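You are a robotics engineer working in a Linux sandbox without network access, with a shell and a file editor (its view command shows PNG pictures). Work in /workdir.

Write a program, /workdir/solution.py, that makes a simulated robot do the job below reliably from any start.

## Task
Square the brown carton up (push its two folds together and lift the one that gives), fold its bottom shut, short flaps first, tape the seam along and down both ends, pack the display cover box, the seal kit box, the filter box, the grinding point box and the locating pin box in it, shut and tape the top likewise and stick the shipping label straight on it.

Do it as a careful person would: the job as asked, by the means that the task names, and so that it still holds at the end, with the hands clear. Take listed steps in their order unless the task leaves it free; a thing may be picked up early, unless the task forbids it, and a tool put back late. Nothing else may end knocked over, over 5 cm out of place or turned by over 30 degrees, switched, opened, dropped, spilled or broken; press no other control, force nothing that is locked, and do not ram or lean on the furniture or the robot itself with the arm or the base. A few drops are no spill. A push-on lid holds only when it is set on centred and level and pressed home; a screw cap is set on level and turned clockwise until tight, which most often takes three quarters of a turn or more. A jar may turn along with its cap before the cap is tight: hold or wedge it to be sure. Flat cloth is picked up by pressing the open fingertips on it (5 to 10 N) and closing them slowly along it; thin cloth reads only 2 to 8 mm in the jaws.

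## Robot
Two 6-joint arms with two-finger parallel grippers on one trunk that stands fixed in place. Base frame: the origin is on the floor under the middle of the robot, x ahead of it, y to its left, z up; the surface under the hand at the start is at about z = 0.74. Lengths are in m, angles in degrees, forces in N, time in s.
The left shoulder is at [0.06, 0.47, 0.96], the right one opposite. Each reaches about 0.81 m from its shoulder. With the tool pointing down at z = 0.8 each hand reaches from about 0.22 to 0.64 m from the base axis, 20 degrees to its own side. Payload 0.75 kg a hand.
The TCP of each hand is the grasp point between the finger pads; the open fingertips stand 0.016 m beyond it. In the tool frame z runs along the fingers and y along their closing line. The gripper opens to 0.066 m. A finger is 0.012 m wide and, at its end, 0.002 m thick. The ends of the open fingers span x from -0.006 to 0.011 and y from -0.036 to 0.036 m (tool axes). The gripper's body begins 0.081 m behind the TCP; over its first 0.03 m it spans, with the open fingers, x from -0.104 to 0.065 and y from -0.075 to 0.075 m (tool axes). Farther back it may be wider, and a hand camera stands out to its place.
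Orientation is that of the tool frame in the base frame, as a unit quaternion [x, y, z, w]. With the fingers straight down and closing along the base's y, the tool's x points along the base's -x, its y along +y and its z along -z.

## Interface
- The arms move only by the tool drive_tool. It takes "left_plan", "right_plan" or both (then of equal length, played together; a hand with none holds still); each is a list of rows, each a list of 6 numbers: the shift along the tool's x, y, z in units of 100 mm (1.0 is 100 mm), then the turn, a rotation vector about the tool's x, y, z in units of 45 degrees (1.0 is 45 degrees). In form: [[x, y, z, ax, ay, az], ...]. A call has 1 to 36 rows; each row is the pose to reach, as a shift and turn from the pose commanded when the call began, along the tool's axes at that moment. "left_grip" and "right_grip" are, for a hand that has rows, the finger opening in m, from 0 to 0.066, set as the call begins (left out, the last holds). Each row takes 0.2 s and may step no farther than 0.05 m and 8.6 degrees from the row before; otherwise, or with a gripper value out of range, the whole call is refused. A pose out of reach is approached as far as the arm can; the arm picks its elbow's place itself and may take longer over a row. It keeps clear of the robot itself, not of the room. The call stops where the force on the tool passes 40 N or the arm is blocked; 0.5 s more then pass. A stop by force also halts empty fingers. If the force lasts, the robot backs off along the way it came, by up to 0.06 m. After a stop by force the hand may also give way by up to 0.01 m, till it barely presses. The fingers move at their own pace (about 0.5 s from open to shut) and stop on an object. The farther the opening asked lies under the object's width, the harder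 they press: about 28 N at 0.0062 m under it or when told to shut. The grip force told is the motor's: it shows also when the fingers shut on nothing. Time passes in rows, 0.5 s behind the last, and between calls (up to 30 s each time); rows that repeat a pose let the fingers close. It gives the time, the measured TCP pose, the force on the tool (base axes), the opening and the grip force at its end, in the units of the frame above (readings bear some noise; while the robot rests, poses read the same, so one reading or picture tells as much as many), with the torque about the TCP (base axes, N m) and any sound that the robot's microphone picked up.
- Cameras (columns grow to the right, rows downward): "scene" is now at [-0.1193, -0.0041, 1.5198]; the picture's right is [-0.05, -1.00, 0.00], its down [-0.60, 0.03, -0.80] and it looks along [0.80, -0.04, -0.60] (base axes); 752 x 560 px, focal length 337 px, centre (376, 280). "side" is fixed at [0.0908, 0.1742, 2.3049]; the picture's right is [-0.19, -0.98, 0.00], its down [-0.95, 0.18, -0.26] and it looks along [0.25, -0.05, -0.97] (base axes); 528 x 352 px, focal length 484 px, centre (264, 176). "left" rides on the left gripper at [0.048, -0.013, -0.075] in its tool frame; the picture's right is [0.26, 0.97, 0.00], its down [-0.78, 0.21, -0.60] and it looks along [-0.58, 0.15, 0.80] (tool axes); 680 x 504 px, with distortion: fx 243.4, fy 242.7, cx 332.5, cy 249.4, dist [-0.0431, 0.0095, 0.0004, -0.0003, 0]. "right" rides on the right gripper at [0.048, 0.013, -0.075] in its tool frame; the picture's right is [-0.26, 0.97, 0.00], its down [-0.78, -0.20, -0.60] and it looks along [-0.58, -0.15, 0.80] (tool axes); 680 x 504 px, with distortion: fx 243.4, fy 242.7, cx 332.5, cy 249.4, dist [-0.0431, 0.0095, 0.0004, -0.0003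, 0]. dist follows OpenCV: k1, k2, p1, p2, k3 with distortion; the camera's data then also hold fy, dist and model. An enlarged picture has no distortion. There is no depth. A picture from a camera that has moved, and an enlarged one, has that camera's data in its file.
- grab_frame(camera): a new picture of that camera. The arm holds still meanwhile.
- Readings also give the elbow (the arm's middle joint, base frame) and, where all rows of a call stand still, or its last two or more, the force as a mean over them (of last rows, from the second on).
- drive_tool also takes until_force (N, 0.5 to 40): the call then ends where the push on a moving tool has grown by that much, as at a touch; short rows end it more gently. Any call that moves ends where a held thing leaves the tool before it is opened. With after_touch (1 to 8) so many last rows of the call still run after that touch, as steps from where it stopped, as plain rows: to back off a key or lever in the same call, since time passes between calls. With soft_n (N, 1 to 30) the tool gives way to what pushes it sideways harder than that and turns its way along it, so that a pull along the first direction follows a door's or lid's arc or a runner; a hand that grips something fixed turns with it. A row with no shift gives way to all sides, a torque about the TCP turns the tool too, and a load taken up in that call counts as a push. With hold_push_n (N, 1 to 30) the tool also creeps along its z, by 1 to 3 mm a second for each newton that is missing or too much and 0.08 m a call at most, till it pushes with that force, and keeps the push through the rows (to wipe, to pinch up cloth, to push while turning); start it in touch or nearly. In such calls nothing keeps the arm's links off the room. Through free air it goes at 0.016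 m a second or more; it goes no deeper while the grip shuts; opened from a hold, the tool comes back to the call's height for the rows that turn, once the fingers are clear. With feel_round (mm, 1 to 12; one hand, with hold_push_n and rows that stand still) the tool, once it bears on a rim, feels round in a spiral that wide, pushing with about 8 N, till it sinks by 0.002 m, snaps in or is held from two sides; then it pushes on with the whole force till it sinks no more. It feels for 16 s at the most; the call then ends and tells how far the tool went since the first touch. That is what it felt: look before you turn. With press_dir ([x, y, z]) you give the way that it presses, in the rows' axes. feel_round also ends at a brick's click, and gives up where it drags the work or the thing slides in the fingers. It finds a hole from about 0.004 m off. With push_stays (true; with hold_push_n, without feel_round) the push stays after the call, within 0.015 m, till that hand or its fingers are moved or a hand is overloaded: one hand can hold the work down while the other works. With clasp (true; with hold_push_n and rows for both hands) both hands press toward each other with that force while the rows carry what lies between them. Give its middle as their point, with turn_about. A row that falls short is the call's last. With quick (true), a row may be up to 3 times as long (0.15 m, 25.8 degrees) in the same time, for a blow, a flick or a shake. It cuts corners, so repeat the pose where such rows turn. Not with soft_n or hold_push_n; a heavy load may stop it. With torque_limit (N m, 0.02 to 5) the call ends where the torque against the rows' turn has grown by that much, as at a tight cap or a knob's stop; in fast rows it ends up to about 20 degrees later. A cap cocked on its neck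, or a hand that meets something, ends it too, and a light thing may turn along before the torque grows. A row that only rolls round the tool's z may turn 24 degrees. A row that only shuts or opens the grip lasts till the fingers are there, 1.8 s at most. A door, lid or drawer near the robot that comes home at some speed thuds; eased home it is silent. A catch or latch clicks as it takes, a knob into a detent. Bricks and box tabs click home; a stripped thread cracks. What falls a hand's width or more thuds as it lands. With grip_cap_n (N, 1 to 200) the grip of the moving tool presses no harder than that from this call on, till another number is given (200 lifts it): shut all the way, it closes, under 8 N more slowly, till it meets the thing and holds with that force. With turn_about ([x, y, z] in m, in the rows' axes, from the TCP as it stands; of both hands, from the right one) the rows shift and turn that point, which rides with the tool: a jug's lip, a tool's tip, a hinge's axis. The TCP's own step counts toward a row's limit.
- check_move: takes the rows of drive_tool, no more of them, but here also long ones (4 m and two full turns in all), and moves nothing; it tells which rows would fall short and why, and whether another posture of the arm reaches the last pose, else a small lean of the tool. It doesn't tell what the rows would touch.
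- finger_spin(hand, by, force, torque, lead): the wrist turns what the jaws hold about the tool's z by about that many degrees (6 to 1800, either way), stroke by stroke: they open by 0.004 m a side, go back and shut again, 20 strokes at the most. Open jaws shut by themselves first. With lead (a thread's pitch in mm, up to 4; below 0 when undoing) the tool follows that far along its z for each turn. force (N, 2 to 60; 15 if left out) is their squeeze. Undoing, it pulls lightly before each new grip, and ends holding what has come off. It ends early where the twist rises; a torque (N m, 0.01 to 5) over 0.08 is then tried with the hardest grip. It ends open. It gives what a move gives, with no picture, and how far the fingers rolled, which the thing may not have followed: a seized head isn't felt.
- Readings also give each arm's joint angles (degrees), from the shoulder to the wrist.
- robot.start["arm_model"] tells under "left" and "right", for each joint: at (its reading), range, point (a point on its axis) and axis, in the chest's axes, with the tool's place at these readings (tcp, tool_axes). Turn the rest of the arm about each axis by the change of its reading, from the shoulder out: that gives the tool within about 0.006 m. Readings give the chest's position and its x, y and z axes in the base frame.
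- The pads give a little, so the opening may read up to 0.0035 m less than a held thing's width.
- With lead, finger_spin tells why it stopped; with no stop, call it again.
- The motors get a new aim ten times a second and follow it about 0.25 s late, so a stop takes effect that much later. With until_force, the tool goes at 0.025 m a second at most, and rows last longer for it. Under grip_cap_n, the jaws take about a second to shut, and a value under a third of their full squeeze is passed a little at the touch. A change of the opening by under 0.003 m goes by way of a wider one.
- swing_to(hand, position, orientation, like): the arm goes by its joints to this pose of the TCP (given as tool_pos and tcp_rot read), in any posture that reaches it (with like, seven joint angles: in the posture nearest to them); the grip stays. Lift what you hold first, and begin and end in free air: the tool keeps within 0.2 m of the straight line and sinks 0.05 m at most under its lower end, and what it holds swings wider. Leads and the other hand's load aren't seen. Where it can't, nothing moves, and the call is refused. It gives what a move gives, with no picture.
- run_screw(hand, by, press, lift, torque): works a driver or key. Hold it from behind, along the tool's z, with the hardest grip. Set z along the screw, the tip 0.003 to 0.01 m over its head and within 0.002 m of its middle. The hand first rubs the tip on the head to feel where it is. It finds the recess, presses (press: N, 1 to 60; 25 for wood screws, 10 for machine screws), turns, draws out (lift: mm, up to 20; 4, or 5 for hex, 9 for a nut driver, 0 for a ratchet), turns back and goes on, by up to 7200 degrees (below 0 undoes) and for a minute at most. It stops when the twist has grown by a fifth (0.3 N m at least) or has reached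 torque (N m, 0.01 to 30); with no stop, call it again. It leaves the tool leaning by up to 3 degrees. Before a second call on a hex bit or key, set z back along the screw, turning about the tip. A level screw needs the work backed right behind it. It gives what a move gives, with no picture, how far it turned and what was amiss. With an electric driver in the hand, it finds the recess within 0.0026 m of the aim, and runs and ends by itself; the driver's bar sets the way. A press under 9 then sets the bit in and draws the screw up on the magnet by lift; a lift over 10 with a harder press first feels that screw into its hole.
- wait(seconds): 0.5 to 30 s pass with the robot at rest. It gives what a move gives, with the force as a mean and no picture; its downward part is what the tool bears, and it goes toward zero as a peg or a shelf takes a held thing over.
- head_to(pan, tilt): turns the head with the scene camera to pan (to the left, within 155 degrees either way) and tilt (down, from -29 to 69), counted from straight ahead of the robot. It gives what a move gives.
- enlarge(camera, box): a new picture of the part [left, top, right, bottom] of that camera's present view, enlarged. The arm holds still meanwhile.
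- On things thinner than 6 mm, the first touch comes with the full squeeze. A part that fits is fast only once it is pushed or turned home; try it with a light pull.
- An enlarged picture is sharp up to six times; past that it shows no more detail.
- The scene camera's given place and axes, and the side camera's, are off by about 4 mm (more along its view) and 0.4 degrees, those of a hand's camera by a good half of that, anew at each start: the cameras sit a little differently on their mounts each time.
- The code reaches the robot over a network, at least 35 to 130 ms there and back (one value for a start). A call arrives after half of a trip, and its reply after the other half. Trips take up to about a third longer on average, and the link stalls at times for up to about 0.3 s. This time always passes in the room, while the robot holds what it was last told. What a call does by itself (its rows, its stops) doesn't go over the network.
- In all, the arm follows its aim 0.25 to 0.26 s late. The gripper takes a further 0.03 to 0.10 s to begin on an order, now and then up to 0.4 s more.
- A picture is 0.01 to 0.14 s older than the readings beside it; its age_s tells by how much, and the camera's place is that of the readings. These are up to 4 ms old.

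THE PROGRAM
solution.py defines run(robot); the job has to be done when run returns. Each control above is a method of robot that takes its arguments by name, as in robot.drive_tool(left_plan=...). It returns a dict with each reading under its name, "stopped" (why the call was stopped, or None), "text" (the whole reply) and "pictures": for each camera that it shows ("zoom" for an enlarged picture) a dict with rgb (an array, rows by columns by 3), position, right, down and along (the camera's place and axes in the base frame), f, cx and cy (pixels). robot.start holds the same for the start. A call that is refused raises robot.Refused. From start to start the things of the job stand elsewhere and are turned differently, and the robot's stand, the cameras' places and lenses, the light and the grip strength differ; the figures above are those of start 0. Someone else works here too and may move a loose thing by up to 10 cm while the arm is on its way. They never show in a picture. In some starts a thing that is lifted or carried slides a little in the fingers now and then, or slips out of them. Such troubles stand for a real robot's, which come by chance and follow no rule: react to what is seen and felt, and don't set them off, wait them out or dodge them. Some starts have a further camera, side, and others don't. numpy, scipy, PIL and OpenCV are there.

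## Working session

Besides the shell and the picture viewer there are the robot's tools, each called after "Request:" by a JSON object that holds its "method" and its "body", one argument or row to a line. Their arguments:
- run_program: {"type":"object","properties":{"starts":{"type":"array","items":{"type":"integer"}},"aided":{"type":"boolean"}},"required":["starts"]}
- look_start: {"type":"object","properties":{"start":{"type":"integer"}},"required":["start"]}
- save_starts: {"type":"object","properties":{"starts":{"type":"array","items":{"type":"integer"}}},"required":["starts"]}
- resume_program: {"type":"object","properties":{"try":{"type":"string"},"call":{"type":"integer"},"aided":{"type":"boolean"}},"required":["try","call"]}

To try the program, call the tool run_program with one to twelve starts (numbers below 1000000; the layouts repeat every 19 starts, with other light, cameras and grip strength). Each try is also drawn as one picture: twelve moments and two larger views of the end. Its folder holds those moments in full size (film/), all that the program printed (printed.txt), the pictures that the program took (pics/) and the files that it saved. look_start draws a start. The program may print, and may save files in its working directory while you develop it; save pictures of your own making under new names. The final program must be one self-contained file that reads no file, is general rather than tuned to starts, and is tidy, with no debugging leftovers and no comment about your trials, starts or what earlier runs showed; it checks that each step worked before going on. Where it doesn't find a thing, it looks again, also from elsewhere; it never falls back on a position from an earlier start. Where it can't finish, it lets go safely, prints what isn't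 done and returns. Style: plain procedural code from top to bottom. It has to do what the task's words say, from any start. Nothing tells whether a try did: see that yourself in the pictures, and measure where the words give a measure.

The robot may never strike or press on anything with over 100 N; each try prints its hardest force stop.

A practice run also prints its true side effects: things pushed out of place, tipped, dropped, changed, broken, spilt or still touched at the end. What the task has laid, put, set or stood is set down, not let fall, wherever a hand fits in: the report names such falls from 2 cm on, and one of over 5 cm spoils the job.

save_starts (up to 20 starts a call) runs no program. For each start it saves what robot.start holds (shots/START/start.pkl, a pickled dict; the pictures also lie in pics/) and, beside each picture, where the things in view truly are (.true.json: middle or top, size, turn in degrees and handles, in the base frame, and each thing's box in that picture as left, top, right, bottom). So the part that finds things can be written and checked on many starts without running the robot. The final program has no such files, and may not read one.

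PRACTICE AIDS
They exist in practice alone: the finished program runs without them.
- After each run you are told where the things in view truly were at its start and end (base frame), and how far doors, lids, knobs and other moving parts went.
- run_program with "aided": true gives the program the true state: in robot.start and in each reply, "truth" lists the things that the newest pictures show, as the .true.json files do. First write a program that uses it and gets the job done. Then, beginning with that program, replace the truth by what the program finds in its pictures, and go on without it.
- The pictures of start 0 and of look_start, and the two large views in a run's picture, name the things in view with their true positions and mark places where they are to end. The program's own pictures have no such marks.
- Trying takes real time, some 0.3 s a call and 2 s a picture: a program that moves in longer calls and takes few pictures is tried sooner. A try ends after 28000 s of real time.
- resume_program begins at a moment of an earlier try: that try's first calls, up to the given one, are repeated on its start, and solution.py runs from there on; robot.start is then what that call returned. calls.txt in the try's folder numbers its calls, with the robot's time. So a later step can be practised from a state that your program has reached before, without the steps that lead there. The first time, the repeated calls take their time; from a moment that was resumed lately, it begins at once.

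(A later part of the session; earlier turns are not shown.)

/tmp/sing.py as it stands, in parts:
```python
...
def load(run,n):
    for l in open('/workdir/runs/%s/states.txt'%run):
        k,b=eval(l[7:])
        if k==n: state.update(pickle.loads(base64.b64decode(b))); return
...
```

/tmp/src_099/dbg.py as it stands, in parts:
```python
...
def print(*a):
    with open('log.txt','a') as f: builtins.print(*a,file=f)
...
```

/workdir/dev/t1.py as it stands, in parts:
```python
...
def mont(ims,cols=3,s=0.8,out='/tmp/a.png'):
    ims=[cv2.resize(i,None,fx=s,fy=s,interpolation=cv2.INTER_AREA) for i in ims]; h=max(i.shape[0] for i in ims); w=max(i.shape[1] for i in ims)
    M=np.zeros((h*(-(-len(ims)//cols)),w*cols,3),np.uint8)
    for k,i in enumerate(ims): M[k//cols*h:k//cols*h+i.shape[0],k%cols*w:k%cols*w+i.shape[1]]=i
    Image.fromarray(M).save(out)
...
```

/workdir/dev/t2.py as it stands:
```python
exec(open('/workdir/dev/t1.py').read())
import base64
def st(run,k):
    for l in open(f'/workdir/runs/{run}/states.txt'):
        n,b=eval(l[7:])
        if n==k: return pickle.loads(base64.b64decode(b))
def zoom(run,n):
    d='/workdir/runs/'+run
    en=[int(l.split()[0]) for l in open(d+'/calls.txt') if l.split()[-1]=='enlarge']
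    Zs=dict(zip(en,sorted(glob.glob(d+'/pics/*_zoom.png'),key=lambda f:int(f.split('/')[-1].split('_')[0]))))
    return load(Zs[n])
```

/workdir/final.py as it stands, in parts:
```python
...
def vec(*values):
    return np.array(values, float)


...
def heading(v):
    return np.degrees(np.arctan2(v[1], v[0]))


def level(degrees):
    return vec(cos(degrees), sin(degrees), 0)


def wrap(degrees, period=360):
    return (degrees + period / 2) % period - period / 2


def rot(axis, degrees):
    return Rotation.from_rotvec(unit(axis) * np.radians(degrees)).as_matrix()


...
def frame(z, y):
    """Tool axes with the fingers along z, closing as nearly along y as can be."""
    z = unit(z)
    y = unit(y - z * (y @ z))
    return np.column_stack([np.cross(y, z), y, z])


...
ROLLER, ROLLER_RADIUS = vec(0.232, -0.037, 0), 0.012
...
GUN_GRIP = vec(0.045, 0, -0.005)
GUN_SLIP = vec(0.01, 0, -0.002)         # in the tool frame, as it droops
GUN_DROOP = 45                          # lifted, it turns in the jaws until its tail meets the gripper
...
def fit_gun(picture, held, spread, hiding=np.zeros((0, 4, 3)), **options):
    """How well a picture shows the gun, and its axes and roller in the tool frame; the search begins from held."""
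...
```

```bash
cd /workdir; grep -c "STRIP FAILED" runs/0[789]*_start*/log.txt runs/0[789]*_start*/printed.txt 2>/dev/null | grep -v ":0"; for d in runs/09[389]_start*; do echo -n "$d:$(wc -l < $d/calls.txt) "; done; cat > /tmp/t.py <<'E'
exec(open('dev/t2.py').read())
def Z_(d):
    en=[int(l.split()[0]) for l in open(d+'calls.txt') if l.split()[-1]=='enlarge']
    return dict(zip(en,sorted(glob.glob(d+'pics/*_zoom.png'))))
A=Z_('runs/099_start139/'); B=Z_('runs/099_start138/')
print([n for n in B if 380<n<416])
mont([load(A[n])['rgb'] for n in (423,438,439,442,479,492,493,496)]+[load(B[n])['rgb'] for n in [n for n in B if n<409][-4:]],4,0.6)
E
python3 /tmp/t.py
```

```text
runs/082_start7/log.txt:4
runs/083_start13/log.txt:4
runs/089_start44/log.txt:4
runs/089_start47/log.txt:3
runs/089_start55/log.txt:2
runs/090_start63/log.txt:3
runs/092_start67/log.txt:4
runs/092_start71/log.txt:1
runs/092_start72/log.txt:1
runs/092_start73/log.txt:4
runs/092_start75/log.txt:4
runs/092_start82/log.txt:4
runs/092_start85/log.txt:7
runs/093_start100:505 runs/093_start101:519 runs/093_start104:508 runs/093_start105:493 runs/093_start106:123 runs/093_start109:489 runs/093_start111:507 runs/093_start112:510 runs/093_start113:505 runs/093_start95:554 runs/093_start96:552 runs/093_start99:513 runs/098_start116:504 runs/098_start117:604 runs/098_start120:564 runs/098_start121:493 runs/098_start122:375 runs/098_start124:498 runs/098_start125:526 runs/098_start126:503 runs/098_start127:491 runs/098_start128:492 runs/098_start129:494 runs/098_start132:79 runs/099_start133:155 runs/099_start134:506 runs/099_start135:500 runs/099_start136:508 runs/099_start137:506 runs/099_start138:494 runs/099_start139:657 runs/099_start140:499 runs/099_start141:497 runs/099_start142:532 runs/099_start143:497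 runs/099_start144:514 [384, 385, 387, 389, 391, 393, 395, 397, 400, 402, 404, 405, 407, 408, 410, 412, 415]
```

View /tmp/a.png

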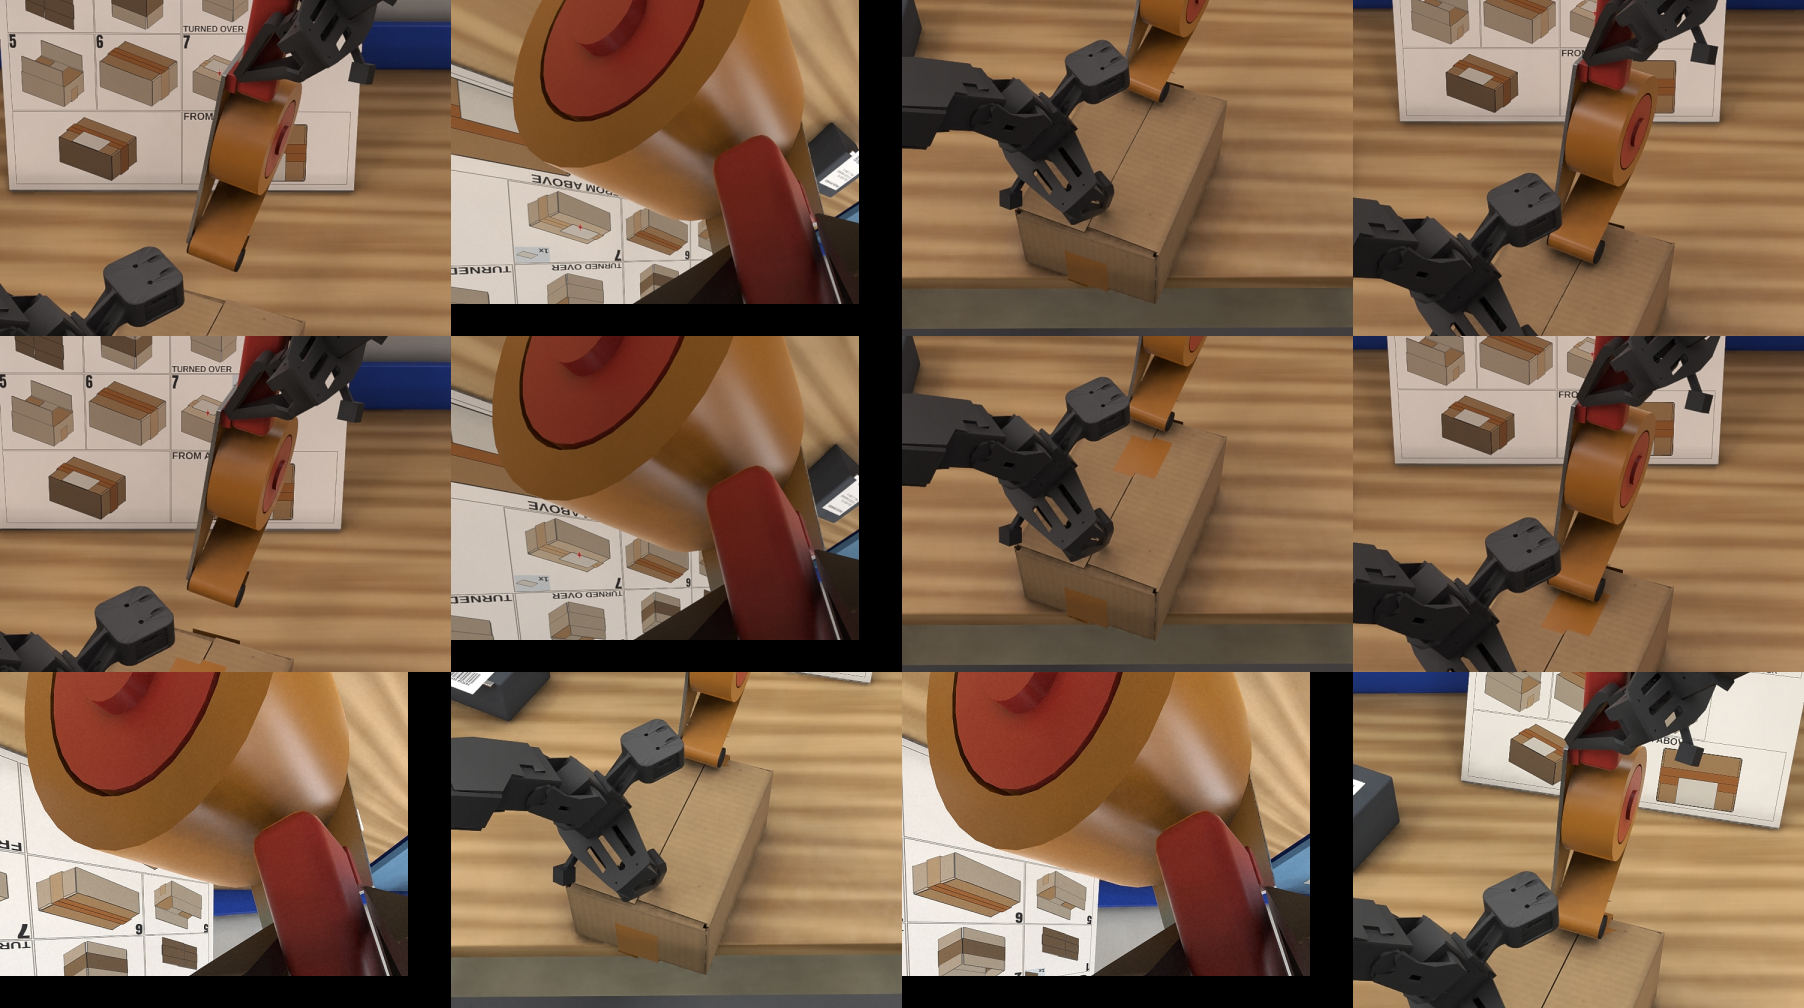

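```bash
cd /workdir; for r in 089_start44 090_start63 092_start82 092_start67 092_start73 092_start75 092_start85; do echo == $r; grep -n "STRIP FAILED" runs/$r/log.txt | cut -c1-80| head -3; grep -B70 -m1 "STRIP FAILED" runs/$r/log.txt | grep -- "  at " | tail -12 | cut -c1-110; done; cat tl.sh; grep -n "def gstate" -A16 dbg.py
```

```text
== 089_start44
81:STRIP FAILED
141:STRIP FAILED
164:STRIP FAILED
  at -145 -27 -> -146 -19 
  at -171 -19 -> -171 -14 
  at -171 100 -> -170 109 
== 090_start63
317:STRIP FAILED
380:STRIP FAILED
443:STRIP FAILED
  at -90 12 -> -80 11 rip
  at -70 12 -> -62 16 rip
  at -45 12 -> -39 15 rip
  at -15 12 -> -10 14 rip
  at 15 12 -> 19 14 rip
  at 40 12 -> 45 14 rip
  at 65 12 -> 73 13 rip
  at 90 12 -> 80 14 
  at 90 12 -> 82 14 
  at 90 12 -> 87 16 rip
  at 87 16 -> 86 19 
  at 87 177 -> 84 192 snap
== 092_start82
162:STRIP FAILED
231:STRIP FAILED
293:STRIP FAILED
  at 90 12 -> 88 13 
  at 90 12 -> 93 13 
  at 90 12 -> 92 9 
  at 106 12 -> 102 13 rip
  at 116 14 -> 116 13 
  at 130 10 -> 131 10 
  at 126 -6 -> 126 -4 
  at 126 -6 -> 122 -5 
  at 126 -6 -> 119 -5 rip
  at 126 -6 -> 115 -4 
  at 147 -13 -> 148 -13 
  at 147 101 -> 147 102 snap
== 092_start67
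166:STRIP FAILED
270:STRIP FAILED
374:STRIP FAILED
  at 90 12 -> 88 14 
  at 90 12 -> 94 13 
  at 90 12 -> 92 5 
  at 106 12 -> 103 11 
  at 116 14 -> 116 13 rip
  at 130 10 -> 129 10 
  at 126 -6 -> 127 -6 
  at 126 -6 -> 118 -5 
  at 126 -6 -> 118 -5 
  at 126 -6 -> 116 -4 rip
  at 147 -12 -> 146 -11 
  at 147 101 -> 146 103 snap
== 092_start73
162:STRIP FAILED
262:STRIP FAILED
362:STRIP FAILED
  at 90 12 -> 88 11 snap
  at 90 12 -> 95 14 
  at 90 12 -> 93 10 
  at 106 12 -> 102 15 
  at 116 14 -> 118 14 rip
  at 130 10 -> 132 9 
  at 126 -6 -> 126 -5 
  at 126 -6 -> 117 -3 rip
  at 126 -6 -> 117 -4 
  at 126 -6 -> 112 -5 
  at 143 -13 -> 146 -12 rip
  at 143 101 -> 142 102 snap
== 092_start75
162:STRIP FAILED
263:STRIP FAILED
364:STRIP FAILED
  at 90 12 -> 87 13 
  at 90 12 -> 95 11 snap
  at 90 12 -> 94 3 
  at 106 12 -> 104 12 
  at 116 14 -> 116 13 
  at 130 10 -> 130 9 
  at 126 -6 -> 127 -5 
  at 126 -6 -> 125 -6 
  at 126 -6 -> 121 -6 rip
  at 126 -6 -> 118 -4 
  at 148 -10 -> 149 -10 
  at 148 101 -> 148 102 snap
== 092_start85
159:STRIP FAILED
259:STRIP FAILED
358:STRIP FAILED
  at 90 12 -> 89 11 
  at 90 12 -> 94 12 
  at 90 12 -> 92 10 
  at 106 12 -> 102 12 
  at 116 14 -> 115 13 rip
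  at 130 10 -> 129 10 
  at 126 -6 -> 126 -6 
  at 126 -6 -> 120 -6 
  at 126 -6 -> 119 -5 
  at 126 -6 -> 116 -3 rip
  at 147 -10 -> 148 -10 
  at 147 101 -> 147 102 snap
#!/bin/bash
# compact tape log
awk '/^gun/{m=$NF; next} /^  at/{if(l)print l; l=$0; next} /^G/{sub(/^G/,""); l=l " " m $0; next} {if(l)print l; l=""; print}' $1/log.txt | cut -c1-${2:-170}grep: dbg.py: No such file or directory
```

```bash
cd /workdir; cat > /tmp/t.py <<'E'
exec(open('dev/t2.py').read())
def Z_(d):
    en=[int(l.split()[0]) for l in open(d+'calls.txt') if l.split()[-1]=='enlarge']
    return dict(zip(en,sorted(glob.glob(d+'pics/*_zoom.png'))))
M=np.array([[-0.26,0.97,0],[-0.78,-0.20,-0.60],[-0.58,-0.15,0.80]]).T; u,_,v=np.linalg.svd(M); M=u@v
cur={}
def measured(h): return cur['p']
def seq(d,lo,hi,yaw):
    A=Z_(d); U=X; v=np.cross(Z,U); ax=frame(-Z,-v); lying=frame(Z,np.cross(Z,U)); axes=ax.T@rot(lying[:,1],GUN_DROOP)@lying
    held=(axes,axes@(ROLLER-GUN_GRIP)+GUN_SLIP); rest=None; print(d)
    for n in A:
        if not lo<=n<=hi: continue
        p=load(A[n])
        if p['position'][2]>1.4: continue
        T=np.column_stack([p['right'],p['down'],p['along']])@M.T; cur['p']=(p['position']-T@vec(0.048,0.013,-0.075),T,0)
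        m,h=fit_gun(p,held,(0.007,0.003,0.007,4,12,14),blurs=(20,9,4),rows=160,rounds=18)
        if m<0.27: m,h=fit_gun(p,held,(0.012,0.005,0.012,12,18,32),blurs=(30,15,8,4),rows=300)
        held=h; rest=rest or h; G=T@h[0]; r=cur['p'][0]+T@h[1]; al=level(yaw)
        if rest is h: r0=r
        print(n,'m %.2f rise %.0f twist %.0f droop %.0f ahead %.0f up %.0f'%(m,np.degrees(np.arctan2(-G[2,0],G[:,0]@al)),wrap(heading(h[0][:,1])-heading(rest[0][:,1])),np.degrees(np.arctan2(h[0][2,0],-h[0][2,2])),-150-(r-r0)@al*1000,25+(r-r0)[2]*1000))
if sys.argv[1]=='0':
    seq('runs/099_start139/',421,448,-23); seq('runs/099_start139/',477,502,-23)
else:
    seq('runs/099_start138/',383,412,-22); seq('runs/099_start139/',607,636,-23)
E
(OMP_NUM_THREADS=1 python3 /tmp/t.py 0 > /tmp/o0 & OMP_NUM_THREADS=1 python3 /tmp/t.py 1 > /tmp/o1; wait); paste /tmp/o0 /tmp/o1; ls; grep -n "BLADE\|blade" -r src dev/*.py NOTES* 2>/dev/null | head
```

```text
runs/099_start139/	runs/099_start138/
422 m 0.38 rise 91 twist 0 droop 50 ahead -150 up 25	384 m 0.38 rise 82 twist 0 droop 46 ahead -150 up 25
425 m 0.39 rise 92 twist -0 droop 50 ahead -146 up -24	387 m 0.38 rise 82 twist 0 droop 46 ahead -144 up -25
427 m 0.39 rise 87 twist -5 droop 49 ahead -126 up -27	389 m 0.38 rise 77 twist -6 droop 45 ahead -130 up -25
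429 m 0.38 rise 90 twist -9 droop 48 ahead -128 up -25	391 m 0.35 rise 78 twist -13 droop 43 ahead -133 up -25
431 m 0.37 rise 91 twist -11 droop 47 ahead -128 up -33	393 m 0.36 rise 81 twist -15 droop 42 ahead -130 up -32
434 m 0.37 rise 91 twist -12 droop 47 ahead -128 up -7	395 m 0.36 rise 82 twist -15 droop 41 ahead -129 up -36
436 m 0.37 rise 90 twist -12 droop 47 ahead -128 up 1	397 m 0.36 rise 82 twist -15 droop 41 ahead -128 up -44
438 m 0.36 rise 93 twist -9 droop 48 ahead -118 up 19	400 m 0.37 rise 82 twist -15 droop 41 ahead -129 up -1
441 m 0.37 rise 97 twist -1 droop 48 ahead -63 up 22	402 m 0.37 rise 80 twist -15 droop 41 ahead -125 up 7
444 m 0.39 rise 88 twist 1 droop 47 ahead -68 up 17	404 m 0.37 rise 84 twist -11 droop 41 ahead -101 up 16
446 m 0.37 rise 76 twist 0 droop 47 ahead -68 up 15	407 m 0.37 rise 81 twist -11 droop 41 ahead -86 up 22
448 m 0.38 rise 76 twist 0 droop 47 ahead -44 up 14	410 m 0.37 rise 77 twist -9 droop 38 ahead -78 up 18
runs/099_start139/	412 m 0.36 rise 68 twist -8 droop 36 ahead -57 up 28
478 m 0.37 rise 91 twist 0 droop 47 ahead -150 up 25	runs/099_start139/
481 m 0.38 rise 91 twist 0 droop 47 ahead -144 up -29	608 m 0.38 rise 91 twist 0 droop 50 ahead -150 up 25
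483 m 0.39 rise 87 twist -5 droop 47 ahead -124 up -39	611 m 0.39 rise 91 twist 0 droop 50 ahead -149 up -30
485 m 0.37 rise 89 twist -10 droop 46 ahead -126 up -32	613 m 0.39 rise 87 twist -4 droop 50 ahead -125 up -32
488 m 0.36 rise 91 twist -12 droop 45 ahead -126 up -9	615 m 0.39 rise 90 twist -6 droop 50 ahead -125 up -29
490 m 0.36 rise 90 twist -12 droop 44 ahead -126 up -6	617 m 0.39 rise 91 twist -7 droop 49 ahead -125 up -34
492 m 0.36 rise 92 twist -9 droop 45 ahead -115 up 13	619 m 0.39 rise 91 twist -9 droop 49 ahead -125 up -42
495 m 0.36 rise 94 twist -4 droop 46 ahead -70 up 14	622 m 0.39 rise 92 twist -10 droop 48 ahead -124 up -8
498 m 0.35 rise 89 twist -0 droop 42 ahead -66 up 12	624 m 0.38 rise 91 twist -9 droop 49 ahead -124 up -4
500 m 0.37 rise 76 twist 1 droop 39 ahead -66 up 10	626 m 0.38 rise 93 twist -6 droop 50 ahead -118 up 12
502 m 0.38 rise 75 twist -0 droop 36 ahead -46 up 10	629 m 0.37 rise 95 twist -1 droop 49 ahead -68 up 16
	632 m 0.38 rise 88 twist 1 droop 47 ahead -69 up 14
	634 m 0.38 rise 76 twist 0 droop 46 ahead -67 up 12
	636 m 0.37 rise 76 twist 0 droop 45 ahead -43 up 11
__pycache__
dev
final.py
last.sh
lat.sh
lg.sh
mk.sh
mont.py
pics
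runs
shots
show.sh
sk.sh
solution.py
src
start0
tidy.py
tidy_fix.py
tl.sh
src/f_tape.py:261:    """Tip the gun until its blade meets the tape, and draw it away."""
NOTES.md:4:- gun (origin handle centre, u to roller, v left, w up): handle .13x.024x.035, roll (.127,.022) r.054, roller (.232,-.037) r.012, blade tip (.221,-.012); 4.5 N; grip is a hinge about v (0.04-0.2 Nm)
```

```bash
cd /workdir; grep -n "def gstate" -A12 dev/dbg.py src/dbg.py 2>/dev/null | cut -c1-220; for r in runs/089_* runs/09[0-2]_* runs/09[4-7]_*; do [ -f $r/log.txt ] && ./tl.sh $r 200 | grep -A2 -- "at -122 13" | grep -- " at " | sed 's/  */ /g' | cut -c1-75 | paste - - | sed "s|^|${r#runs/} |"; done | cut -c1-190 | head -90
```

```text
src/dbg.py:110:def gstate(tag,top,run):
src/dbg.py-111-    def desc(P,G):
src/dbg.py-112-        w=np.cross(Z,run); d=P-top
src/dbg.py-113-        return '%.0f %.0f %.0f r%.0f y%.0f n%.0f'%(1000*d@run,1000*d@w,1000*d[2],np.degrees(np.arctan2(-G[2,0],-G[:,0]@run)),np.degrees(np.arcsin(G[:,2]@run)),np.degrees(np.arcsin(G[2,2])))
src/dbg.py-114-    t=true_gun(); R=measured('right')[1]; G=state['gun'][0]
src/dbg.py-115-    print('G',tag,desc(roller_place(),R@G),'|',t and desc(t[0]+t[1]@ROLLER,t[1]),'| tw%.0f dr%.0f'%(np.degrees(np.arctan2(G[0,1],-G[1,1])),np.degrees(np.arctan2(G[2,0],-G[2,2]))))
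src/dbg.py-116-
src/dbg.py-117-def glk():
src/dbg.py-118-    C,al=state['carton']; top=C+top_height()*Z; pic=look_at(roller_place()+0.03*Z,0.17); cv2.imwrite('s%04d.jpg'%DEV['n'],pic['rgb'][:,:,::-1]); gstate('*',top,-al)
src/dbg.py-119-
src/dbg.py-120-def glook2():
src/dbg.py-121-    C,al=state['carton']; pic=look_at(C+0.82*Z,0.17); cv2.imwrite('s%04d.jpg'%DEV['n'],pic['rgb'][:,:,::-1]); cart('     ')
src/dbg.py-122-    t=thing('brown carton inside')
```

```bash
cd /workdir; cmp solution.py /tmp/final_099.py && echo same; diff -r src /tmp/src_099 && echo srcsame; ./tl.sh runs/092_start71 200 | grep -- " at " | head -16; for r in runs/089_* runs/09[0-2]_* runs/09[4-7]_*; do [ -f $r/log.txt ] && ./tl.sh $r 220 | grep -A4 -E -- "at -12[0-9] 13 " | grep -E -- " at -(12[0-9] 13|95 16) " | sed 's/  */ /g' | cut -c1-85 | paste - - | sed "s|^|${r#runs/} |"; done | cut -c1-190 | head -70
```

```text
same
srcsame
  at -145 -27 -> -144 -27  0.41 h -144 -2 -27 r90 y0 n-2 | None | tw2 dr47
  at -126 -27 -> -110 -24 rip 0.42 h -129 -5 -28 r86 y-1 n-2 | None | tw-3 dr46
  at -126 -27 -> -125 -27  0.42 h -129 1 -28 r89 y-1 n-2 | None | tw-5 dr45
  at -126 -34 -> -127 -35  0.41 h -131 5 -36 r89 y-2 n-0 | None | tw-7 dr43
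  at -126 -40 -> -128 -39  0.4 h -131 5 -39 r89 y-1 n-1 | None | tw-9 dr42
  at -126 -46 -> -131 -45 rip 0.4 h -131 2 -45 r90 y-0 n-2 | None | tw-10 dr42
  at -126 -27 -> -131 -29 rip
  at -126 -5 -> -130 -7 rip 0.4 h -131 2 -7 r90 y1 n-2 | None | tw-10 dr42
  at -126 -2 -> -132 3 rip 0.4 h -126 0 4 r89 y1 n-3 | None | tw-8 dr42
  at -126 13 -> -115 20  0.41 h -112 -3 20 r90 y0 n-3 | None | tw-7 dr42
  at -95 16 -> -85 17  0.4 h -84 -3 17 r89 y-0 n-2 | None | tw-7 dr42 0.47 s -80 -1 18 r90 y-1 n-2 | None | tw-7 dr42
  at -90 12 -> -81 11 rip 0.4 h -77 2 12 r86 y0 n-1 | None | tw-5 dr41
  at -70 12 -> -62 12 rip 0.39 h -61 6 12 r76 y-0 n-1 | None | tw-5 dr39
  at -45 12 -> -39 12 rip 0.39 h -39 8 13 r76 y-1 n-2 | None | tw-5 dr39
  at -15 12 -> -11 13 rip
  at 15 12 -> 19 13 rip
089_start41  at -126 13 -> -125 13 0.37 h -119 0 14 r90 y0 n-2 | -110 1 18 r92 y-1 n-2 | tw-19 dr	 at -95 16 -> -85 16 0.38 h -63 -10 20 r95 y6 n-3 | -55 -11 23 r97 y8 n-2 | tw-10 dr4
089_start41  at -126 13 -> -117 17 0.37 h -101 -4 20 r94 y2 n-3 | -92 -3 24 r96 y2 n-2 | tw-14 dr	 at -95 16 -> -87 19 0.39 h -85 -3 19 r89 y-1 n-2 | -77 1 21 r91 y-2 n-1 | tw-14 dr41
089_start43  at -126 13 -> -113 18 0.38 h -109 -5 18 r90 y1 n-3 | -99 0 24 r93 y-3 n-2 | tw-8 dr4	 at -95 16 -> -85 18 0.38 h -84 -3 19 r89 y-0 n-3 | -73 -2 24 r92 y1 n-2 | tw-8 dr43 
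089_start43  at -126 13 -> -117 12 0.39 h -114 -4 12 r90 y1 n-2 | -103 -1 18 r93 y0 n-2 | tw-6 dr	 at -95 16 -> -85 18 0.38 h -82 -4 18 r89 y-0 n-2 | -73 -1 24 r92 y-1 n-2 | tw-5 dr44
089_start43  at -126 13 -> -114 11 0.39 h -113 -1 11 r89 y-0 n-2 | -105 -3 16 r91 y2 n-2 | tw-7 d	 at -95 16 -> -86 16 0.38 h -86 -2 16 r89 y-0 n-2 | -78 -0 21 r90 y0 n-2 | tw-7 dr42 
089_start43  at -126 13 -> -115 9 0.39 h -114 -1 10 r90 y0 n-2 | -107 6 14 r92 y-4 n-1 | tw-7 dr4	 at -95 16 -> -84 15 0.37 h -86 -4 13 r89 y-0 n-3 | -77 1 19 r91 y-2 n-2 | tw-7 dr44 
089_start44  at -126 13 -> -111 10 0.42 h -109 -2 11 r90 y-1 n-1 | -97 4 16 r93 y-1 n-1 | tw-1 dr	 at -95 16 -> -113 14 0.43 h -116 4 13 r86 y1 n-1 | -102 10 18 r89 y-1 n-1 | tw-2 dr4
089_start47  at -126 13 -> -112 14 0.41 h -111 -2 14 r87 y-1 n-2 | -104 -2 22 r89 y1 n-2 | tw-3 d	 at -95 16 -> -107 18 0.4 h -114 2 17 r82 y1 n-2 | -107 2 23 r84 y1 n-3 | tw-4 dr49 0
089_start47  at -126 13 -> -116 12 0.4 h -107 -1 13 r91 y0 n-2 | -98 5 21 r94 y-3 n-2 | tw-3 dr50	 at -95 16 -> -110 20 0.41 h -115 2 19 r86 y1 n-2 | -105 1 26 r89 y3 n-3 | tw-4 dr49 
089_start47  at -126 13 -> -128 12 0.38 h -125 -2 12 r89 y2 n-3 | -115 -2 20 r92 y2 n-3 | tw-17 d	 at -95 16 -> -122 18 0.39 h -119 -1 18 r87 y3 n-3 | -109 -0 24 r90 y3 n-3 | tw-15 dr
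089_start48  at -126 13 -> -116 8 rip 0.35 h -86 -8 14 r98 y6 n-1 | -73 -5 21 r102 y5 n-1 | tw-6 	 at -95 16 -> -89 13 0.38 h -88 -2 13 r89 y-0 n-2 | -74 0 18 r93 y1 n-1 | tw-6 dr42 0
089_start48  at -126 13 -> -114 14 0.37 h -90 -11 18 r96 y7 n-3 | -81 -7 23 r98 y6 n-2 | tw-5 dr4	 at -95 16 -> -87 16 0.38 h -86 -3 15 r89 y-1 n-2 | -75 -3 20 r91 y1 n-2 | tw-5 dr44 
089_start50  at -126 13 -> -117 15 0.39 h -112 -3 14 r90 y0 n-2 | -99 -3 17 r94 y1 n-1 | tw-8 dr4	 at -95 16 -> -85 18 0.4 h -84 -3 18 r89 y-0 n-2 | -74 1 21 r92 y-4 n-1 | tw-7 dr43 0
089_start50  at -126 13 -> -118 11 0.4 h -108 -5 12 r92 y2 n-3 | -94 -6 16 r96 y3 n-2 | tw-6 dr44	 at -95 16 -> -86 15 0.42 h -83 -2 15 r90 y-0 n-2 | -70 -2 18 r93 y0 n-1 | tw-5 dr43 
089_start50  at -126 13 -> -112 14 0.4 h -109 -3 14 r90 y0 n-2 | -98 1 17 r93 y-4 n-1 | tw-7 dr42	 at -95 16 -> -85 17 0.42 h -84 -2 17 r89 y-1 n-2 | -73 0 20 r92 y-3 n-1 | tw-7 dr42 
089_start50  at -126 13 -> -115 15 0.39 h -112 -4 13 r90 y0 n-2 | -99 -5 16 r94 y0 n-2 | tw-7 dr4	 at -95 16 -> -85 17 rip 0.42 h -83 -2 17 r89 y-1 n-2 | -74 -0 18 r91 y-3 n-1 | tw-7 
089_start51  at -126 13 -> -116 13 rip 0.39 h -110 0 12 r86 y0 n-2 | -100 1 15 r89 y-0 n-2 | tw-1	 at -95 16 -> -86 18 0.39 h -83 -4 17 r83 y-0 n-2 | -74 -1 20 r86 y-2 n-2 | tw-11 dr4
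089_start51  at -126 13 -> -116 12 rip 0.39 h -102 -5 13 r93 y2 n-2 | -93 -4 22 r97 y4 n-3 | tw-6	 at -95 16 -> -84 16 0.4 h -83 -4 16 r89 y-0 n-2 | -73 -0 24 r92 y-0 n-3 | tw-5 dr55 
089_start52  at -126 13 -> -118 12 rip 0.38 h -94 -6 16 r96 y5 n-2 | -83 -12 20 r99 y3 n-1 | tw-6	 at -95 16 -> -87 15 0.39 h -87 0 15 r89 y-1 n-1 | -74 -6 18 r92 y-4 n-1 | tw-6 dr43 
089_start52  at -126 13 -> -116 15 0.35 h -103 -2 17 r93 y1 n-1 | -90 -10 21 r96 y-0 n-1 | tw-8 d	 at -95 16 -> -85 17 0.35 h -85 -2 17 r89 y-1 n-2 | -72 -14 19 r91 y1 n-2 | tw-8 dr42
089_start53  at -126 13 -> -114 20 0.38 h -91 -10 24 r96 y6 n-3 | -76 -13 29 r98 y7 n-3 | tw-6 dr	 at -95 16 -> -85 17 0.39 h -85 -4 16 r89 y-0 n-2 | -71 -3 20 r91 y-2 n-2 | tw-6 dr45
089_start53  at -126 13 -> -117 14 0.37 h -102 -2 16 r94 y3 n-2 | -86 -1 20 r96 y1 n-2 | tw-11 dr	 at -95 16 -> -87 17 0.36 h -83 -4 18 r90 y0 n-2 | -67 -6 22 r92 y1 n-2 | tw-10 dr45 
089_start54  at -126 13 -> -119 12 0.39 h -99 -5 14 r92 y3 n-2 | -93 2 17 r95 y2 n-2 | tw-5 dr46	 at -95 16 -> -87 17 0.39 h -86 -3 17 r86 y-0 n-2 | -80 -2 19 r88 y3 n-2 | tw-4 dr46 
089_start54  at -126 13 -> -122 12 0.37 h -110 -0 13 r92 y2 n-2 | -98 1 20 r97 y5 n-2 | tw-9 dr46	 at -95 16 -> -86 14 0.4 h -76 -5 16 r92 y3 n-2 | -69 -1 20 r95 y3 n-2 | tw-5 dr46 0.
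089_start55  at -126 13 -> -116 14 0.38 h -86 -11 20 r98 y6 n-2 | -85 -13 26 r100 y5 n-2 | tw-2 d	 at -95 16 -> -85 19 0.39 h -84 -3 19 r89 y-1 n-2 | -83 -1 23 r91 y-3 n-1 | tw-2 dr47
089_start55  at -126 13 -> -124 20 0.39 h -114 -9 20 r88 y2 n-4 | -110 -8 26 r91 y0 n-4 | tw-2 dr	 at -95 16 -> -117 25 0.4 h -115 6 24 r83 y1 n-2 | -111 3 29 r87 y4 n-2 | tw-2 dr49 0
089_start55  at -126 13 -> -116 18 0.38 h -116 -1 17 r88 y-0 n-3 | -113 -5 22 r91 y2 n-2 | tw-1 d	 at -95 16 -> -91 20 0.39 h -91 -1 20 r88 y-0 n-2 | -87 -4 25 r91 y0 n-2 | tw-1 dr48 
089_start56  at -126 13 -> -117 16 0.36 h -81 -16 23 r99 y9 n-3 | -70 -12 30 r102 y7 n-3 | tw-2 d	 at -95 16 -> -86 20 0.4 h -85 -4 20 r89 y-0 n-3 | -74 -1 25 r92 y1 n-2 | tw-1 dr50 0
089_start56  at -126 13 -> -112 14 0.35 h -98 -11 16 r93 y5 n-3 | -89 -8 21 r96 y5 n-2 | tw-11 dr	 at -95 16 -> -85 17 0.36 h -84 -3 17 r89 y-0 n-2 | -75 2 22 r92 y-2 n-1 | tw-11 dr42
090_start57  at -126 13 -> -117 14 rip 0.39 h -87 -18 19 r95 y9 n-5 | None | tw-6 dr47	 at -95 16 -> -85 16 0.41 h -84 -0 16 r86 y-1 n-2 | None | tw-6 dr46 0.4 s -82 0 17 r
090_start57  at -126 13 -> -116 15 rip 0.39 h -84 -14 22 r99 y9 n-3 | None | tw-5 dr47	 at -95 16 -> -85 17 0.41 h -85 -1 18 r89 y-0 n-2 | None | tw-5 dr47 0.43 s -84 -0 19
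090_start58  at -126 13 -> -118 10 0.35 h -109 -2 11 r92 y1 n-2 | None | tw-10 dr43	 at -95 16 -> -85 14 0.36 h -85 -2 14 r89 y-0 n-2 | None | tw-10 dr43 0.39 s -85 -2 1
090_start58  at -126 13 -> -115 14 0.37 h -103 -5 16 r93 y3 n-2 | None | tw-6 dr45	 at -95 16 -> -85 17 0.38 h -84 -4 17 r89 y-0 n-2 | None | tw-6 dr45 0.4 s -84 -2 17 
090_start59  at -126 13 -> -113 14 rip 0.37 h -109 -4 14 r88 y-0 n-2 | None | tw-15 dr42	 at -95 16 -> -85 18 0.38 h -83 -4 18 r86 y-1 n-2 | None | tw-14 dr42 0.41 s -82 -3 2
090_start59  at -126 13 -> -117 14 0.36 h -115 -2 14 r90 y0 n-2 | None | tw-16 dr42	 at -95 16 -> -84 17 0.36 h -84 -2 17 r89 y-1 n-2 | None | tw-16 dr42 0.4 s -83 -1 18
090_start60  at -126 13 -> -126 16 rip 0.38 h -118 -8 13 r82 y3 n-5 | None | tw-11 dr48	 at -95 16 -> -87 16 0.38 h -68 -4 16 r85 y4 n-2 | None | tw-4 dr48 0.37 s -68 -4 16 
090_start60  at -126 13 -> -123 11 0.37 h -117 -2 12 r84 y0 n-2 | None | tw-13 dr44	 at -95 16 -> -85 17 0.38 h -84 -6 16 r83 y-0 n-3 | None | tw-13 dr44 0.35 s -84 -4 1
090_start61  at -126 13 -> -114 17 0.36 h -95 -4 20 r91 y4 n-2 | None | tw-12 dr42	 at -95 16 -> -86 17 0.37 h -86 -1 17 r86 y-1 n-2 | None | tw-13 dr42 0.4 s -84 -0 18
090_start61  at -126 13 -> -116 15 rip 0.37 h -104 -4 15 r86 y1 n-3 | None | tw-13 dr43	 at -95 16 -> -85 16 0.37 h -85 -3 16 r83 y-1 n-2 | None | tw-13 dr43 0.42 s -85 -4 1
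090_start61  at -126 13 -> -114 21 0.37 h -97 0 23 r88 y0 n-1 | None | tw-14 dr39	 at -95 16 -> -87 17 0.38 h -88 -4 16 r82 y-0 n-2 | None | tw-14 dr39 0.42 s -86 -4 1
090_start61  at -126 13 -> -116 10 rip 0.38 h -101 -1 10 r88 y1 n-2 | None | tw-13 dr41	 at -95 16 -> -86 16 0.38 h -85 -2 15 r83 y-1 n-2 | None | tw-13 dr41 0.42 s -85 -2 1
090_start62  at -126 13 -> -116 11 0.39 h -86 -8 16 r98 y6 n-1 | None | tw0 dr46	 at -95 16 -> -86 16 0.41 h -85 -2 18 r89 y-1 n-2 | None | tw0 dr46 0.42 s -85 -1 18 
090_start62  at -126 13 -> -114 14 0.4 h -113 -6 14 r89 y0 n-3 | None | tw-8 dr41	 at -95 16 -> -86 18 0.41 h -86 -4 18 r89 y-1 n-2 | None | tw-9 dr40 0.41 s -83 -1 18
090_start63  at -126 13 -> -119 8 rip 0.39 h -96 0 11 r96 y3 n-0 | None | tw-9 dr39	 at -95 16 -> -87 13 0.4 h -86 -1 13 r89 y-0 n-2 | None | tw-9 dr39 0.44 s -82 0 15 r
090_start63  at -126 13 -> -116 15 rip 0.38 h -83 -8 23 r99 y9 n-1 | None | tw-5 dr41	 at -95 16 -> -85 18 0.38 h -85 -0 18 r89 y-1 n-2 | None | tw-5 dr40 0.41 s -82 -0 19
090_start63  at -126 13 -> -117 12 0.41 h -92 -9 16 r96 y5 n-3 | None | tw-3 dr48	 at -95 16 -> -85 17 0.4 h -84 -1 16 r89 y-0 n-2 | None | tw-3 dr48 0.4 s -85 -3 17 r
090_start63  at -126 13 -> -110 12 0.4 h -103 -4 13 r91 y0 n-2 | None | tw-10 dr43	 at -95 16 -> -84 18 0.38 h -85 -3 18 r89 y-0 n-2 | None | tw-10 dr44 0.4 s -83 -5 18
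090_start63  at -126 13 -> -118 13 0.39 h -101 1 16 r94 y3 n-1 | None | tw-11 dr42	 at -95 16 -> -86 17 0.38 h -85 1 17 r89 y-1 n-2 | None | tw-11 dr41 0.39 s -82 -1 19
090_start64  at -126 13 -> -116 13 rip 0.37 h -110 0 12 r88 y0 n-2 | None | tw-14 dr43	 at -95 16 -> -85 17 0.37 h -84 -2 16 r86 y-0 n-2 | None | tw-14 dr42 0.41 s -84 -2 1
090_start64  at -126 13 -> -116 13 0.37 h -113 -5 14 r90 y0 n-2 | None | tw-14 dr44	 at -95 16 -> -85 17 0.37 h -84 -4 17 r89 y-0 n-2 | None | tw-14 dr44 0.39 s -84 -3 1
090_start65  at -126 13 -> -109 12 0.38 h -92 -6 14 r94 y3 n-2 | None | tw-9 dr44	 at -95 16 -> -84 17 0.4 h -84 -2 16 r89 y-0 n-2 | None | tw-8 dr43 0.42 s -81 -1 18 
090_start65  at -126 13 -> -112 13 0.4 h -116 -1 13 r88 y1 n-2 | None | tw-11 dr39	 at -95 16 -> -85 14 0.4 h -83 -2 15 r89 y-0 n-2 | None | tw-11 dr39 0.44 s -83 1 15 
090_start69  at -126 13 -> -116 19 0.39 h -100 -3 22 r94 y3 n-2 | None | tw-5 dr42	 at -95 16 -> -83 18 0.39 h -83 -4 18 r89 y-0 n-2 | None | tw-5 dr43 0.44 s -80 -2 19
090_start69  at -126 13 -> -122 14 rip 0.36 h -115 -2 16 r90 y1 n-2 | None | tw-9 dr43	 at -95 16 -> -86 18 0.36 h -85 -1 17 r89 y-0 n-2 | None | tw-9 dr42 0.41 s -81 -0 18
092_start67  at -126 13 -> -117 13 0.36 h -84 -7 20 r99 y6 n-2 | None | tw-5 dr44	 at -95 16 -> -87 18 0.38 h -87 -2 17 r89 y-0 n-2 | None | tw-5 dr43 0.46 s -83 -1 19
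092_start67  at -126 13 -> -117 13 0.37 h -85 -6 21 r98 y6 n-1 | None | tw-5 dr40	 at -95 16 -> -85 18 0.39 h -86 -4 17 r89 y-0 n-2 | None | tw-5 dr40 0.43 s -83 -2 18
092_start67  at -126 13 -> -114 11 rip 0.34 h -78 -7 19 r100 y4 n-2 | None | tw-4 dr42	 at -95 16 -> -84 17 0.37 h -83 -1 17 r89 y-1 n-2 | None | tw-4 dr41 0.42 s -83 -3 18
092_start67  at -126 13 -> -117 14 rip 0.36 h -80 -8 22 r100 y7 n-2 | None | tw-5 dr42	 at -95 16 -> -85 18 0.38 h -86 -2 17 r89 y-0 n-2 | None | tw-5 dr41 0.43 s -83 -2 18
092_start68  at -126 13 -> -115 15 0.38 h -109 -5 15 r88 y1 n-3 | None | tw-11 dr43	 at -95 16 -> -85 17 0.38 h -83 -2 17 r86 y-1 n-2 | None | tw-11 dr43 0.42 s -83 -2 1
092_start68  at -126 13 -> -115 14 rip 0.37 h -98 -7 17 r94 y3 n-3 | None | tw-7 dr46	 at -95 16 -> -86 16 0.38 h -85 -3 16 r89 y-0 n-2 | None | tw-6 dr46 0.41 s -85 -1 17
092_start70  at -126 13 -> -117 12 0.4 h -91 -10 16 r94 y5 n-3 | None | tw-4 dr45	 at -95 16 -> -86 17 rip 0.4 h -85 -2 17 r86 y-1 n-2 | None | tw-4 dr44 0.45 s -83 -1
092_start70  at -126 13 -> -126 13 0.37 h -114 -1 16 r92 y2 n-2 | None | tw-7 dr48	 at -95 16 -> -86 16 rip 0.36 h -78 -3 15 r92 y1 n-2 | None | tw-4 dr48 0.41 s -77 -3
092_start71  at -126 13 -> -115 20 0.41 h -112 -3 20 r90 y0 n-3 | None | tw-7 dr42	 at -95 16 -> -85 17 0.4 h -84 -3 17 r89 y-0 n-2 | None | tw-7 dr42 0.47 s -80 -1 18 
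092_start71  at -126 13 -> -117 11 0.4 h -96 -5 13 r95 y3 n-2 | None | tw-1 dr47	 at -95 16 -> -85 15 0.41 h -85 -1 15 r89 y-1 n-2 | None | tw-1 dr47 0.44 s -83 1 16 
092_start71  at -126 13 -> -117 14 0.37 h -113 -4 15 r90 y1 n-3 | None | tw-7 dr44	 at -95 16 -> -86 17 0.38 h -85 -3 16 r89 y-0 n-2 | None | tw-6 dr44 0.42 s -82 -1 17
092_start72  at -126 13 -> -118 14 0.37 h -101 -5 15 r91 y2 n-2 | None | tw-6 dr46	 at -95 16 -> -85 18 0.38 h -84 -4 18 r87 y-1 n-2 | None | tw-6 dr46 0.39 s -80 -3 19
092_start72  at -126 13 -> -122 14 0.37 h -117 -0 14 r90 y1 n-2 | None | tw-11 dr45	 at -95 16 -> -83 16 0.37 h -72 -4 18 r93 y1 n-3 | None | tw-7 dr46 0.39 s -71 -3 18 
092_start72  at -126 13 -> -118 13 0.36 h -109 -2 14 r92 y1 n-2 | None | tw-10 dr45	 at -95 16 -> -85 18 0.37 h -81 -4 18 r90 y0 n-2 | None | tw-9 dr46 0.38 s -80 -4 18 
092_start73  at -126 13 -> -117 15 0.38 h -102 -3 16 r91 y3 n-3 | None | tw-8 dr44	 at -95 16 -> -88 17 0.38 h -86 -4 16 r86 y-0 n-2 | None | tw-8 dr45 0.41 s -86 -4 17
092_start73  at -126 13 -> -114 13 0.36 h -105 -3 14 r89 y0 n-2 | None | tw-12 dr43	 at -95 16 -> -85 18 0.37 h -85 -2 18 r86 y-0 n-2 | None | tw-11 dr43 0.4 s -86 -3 19
```

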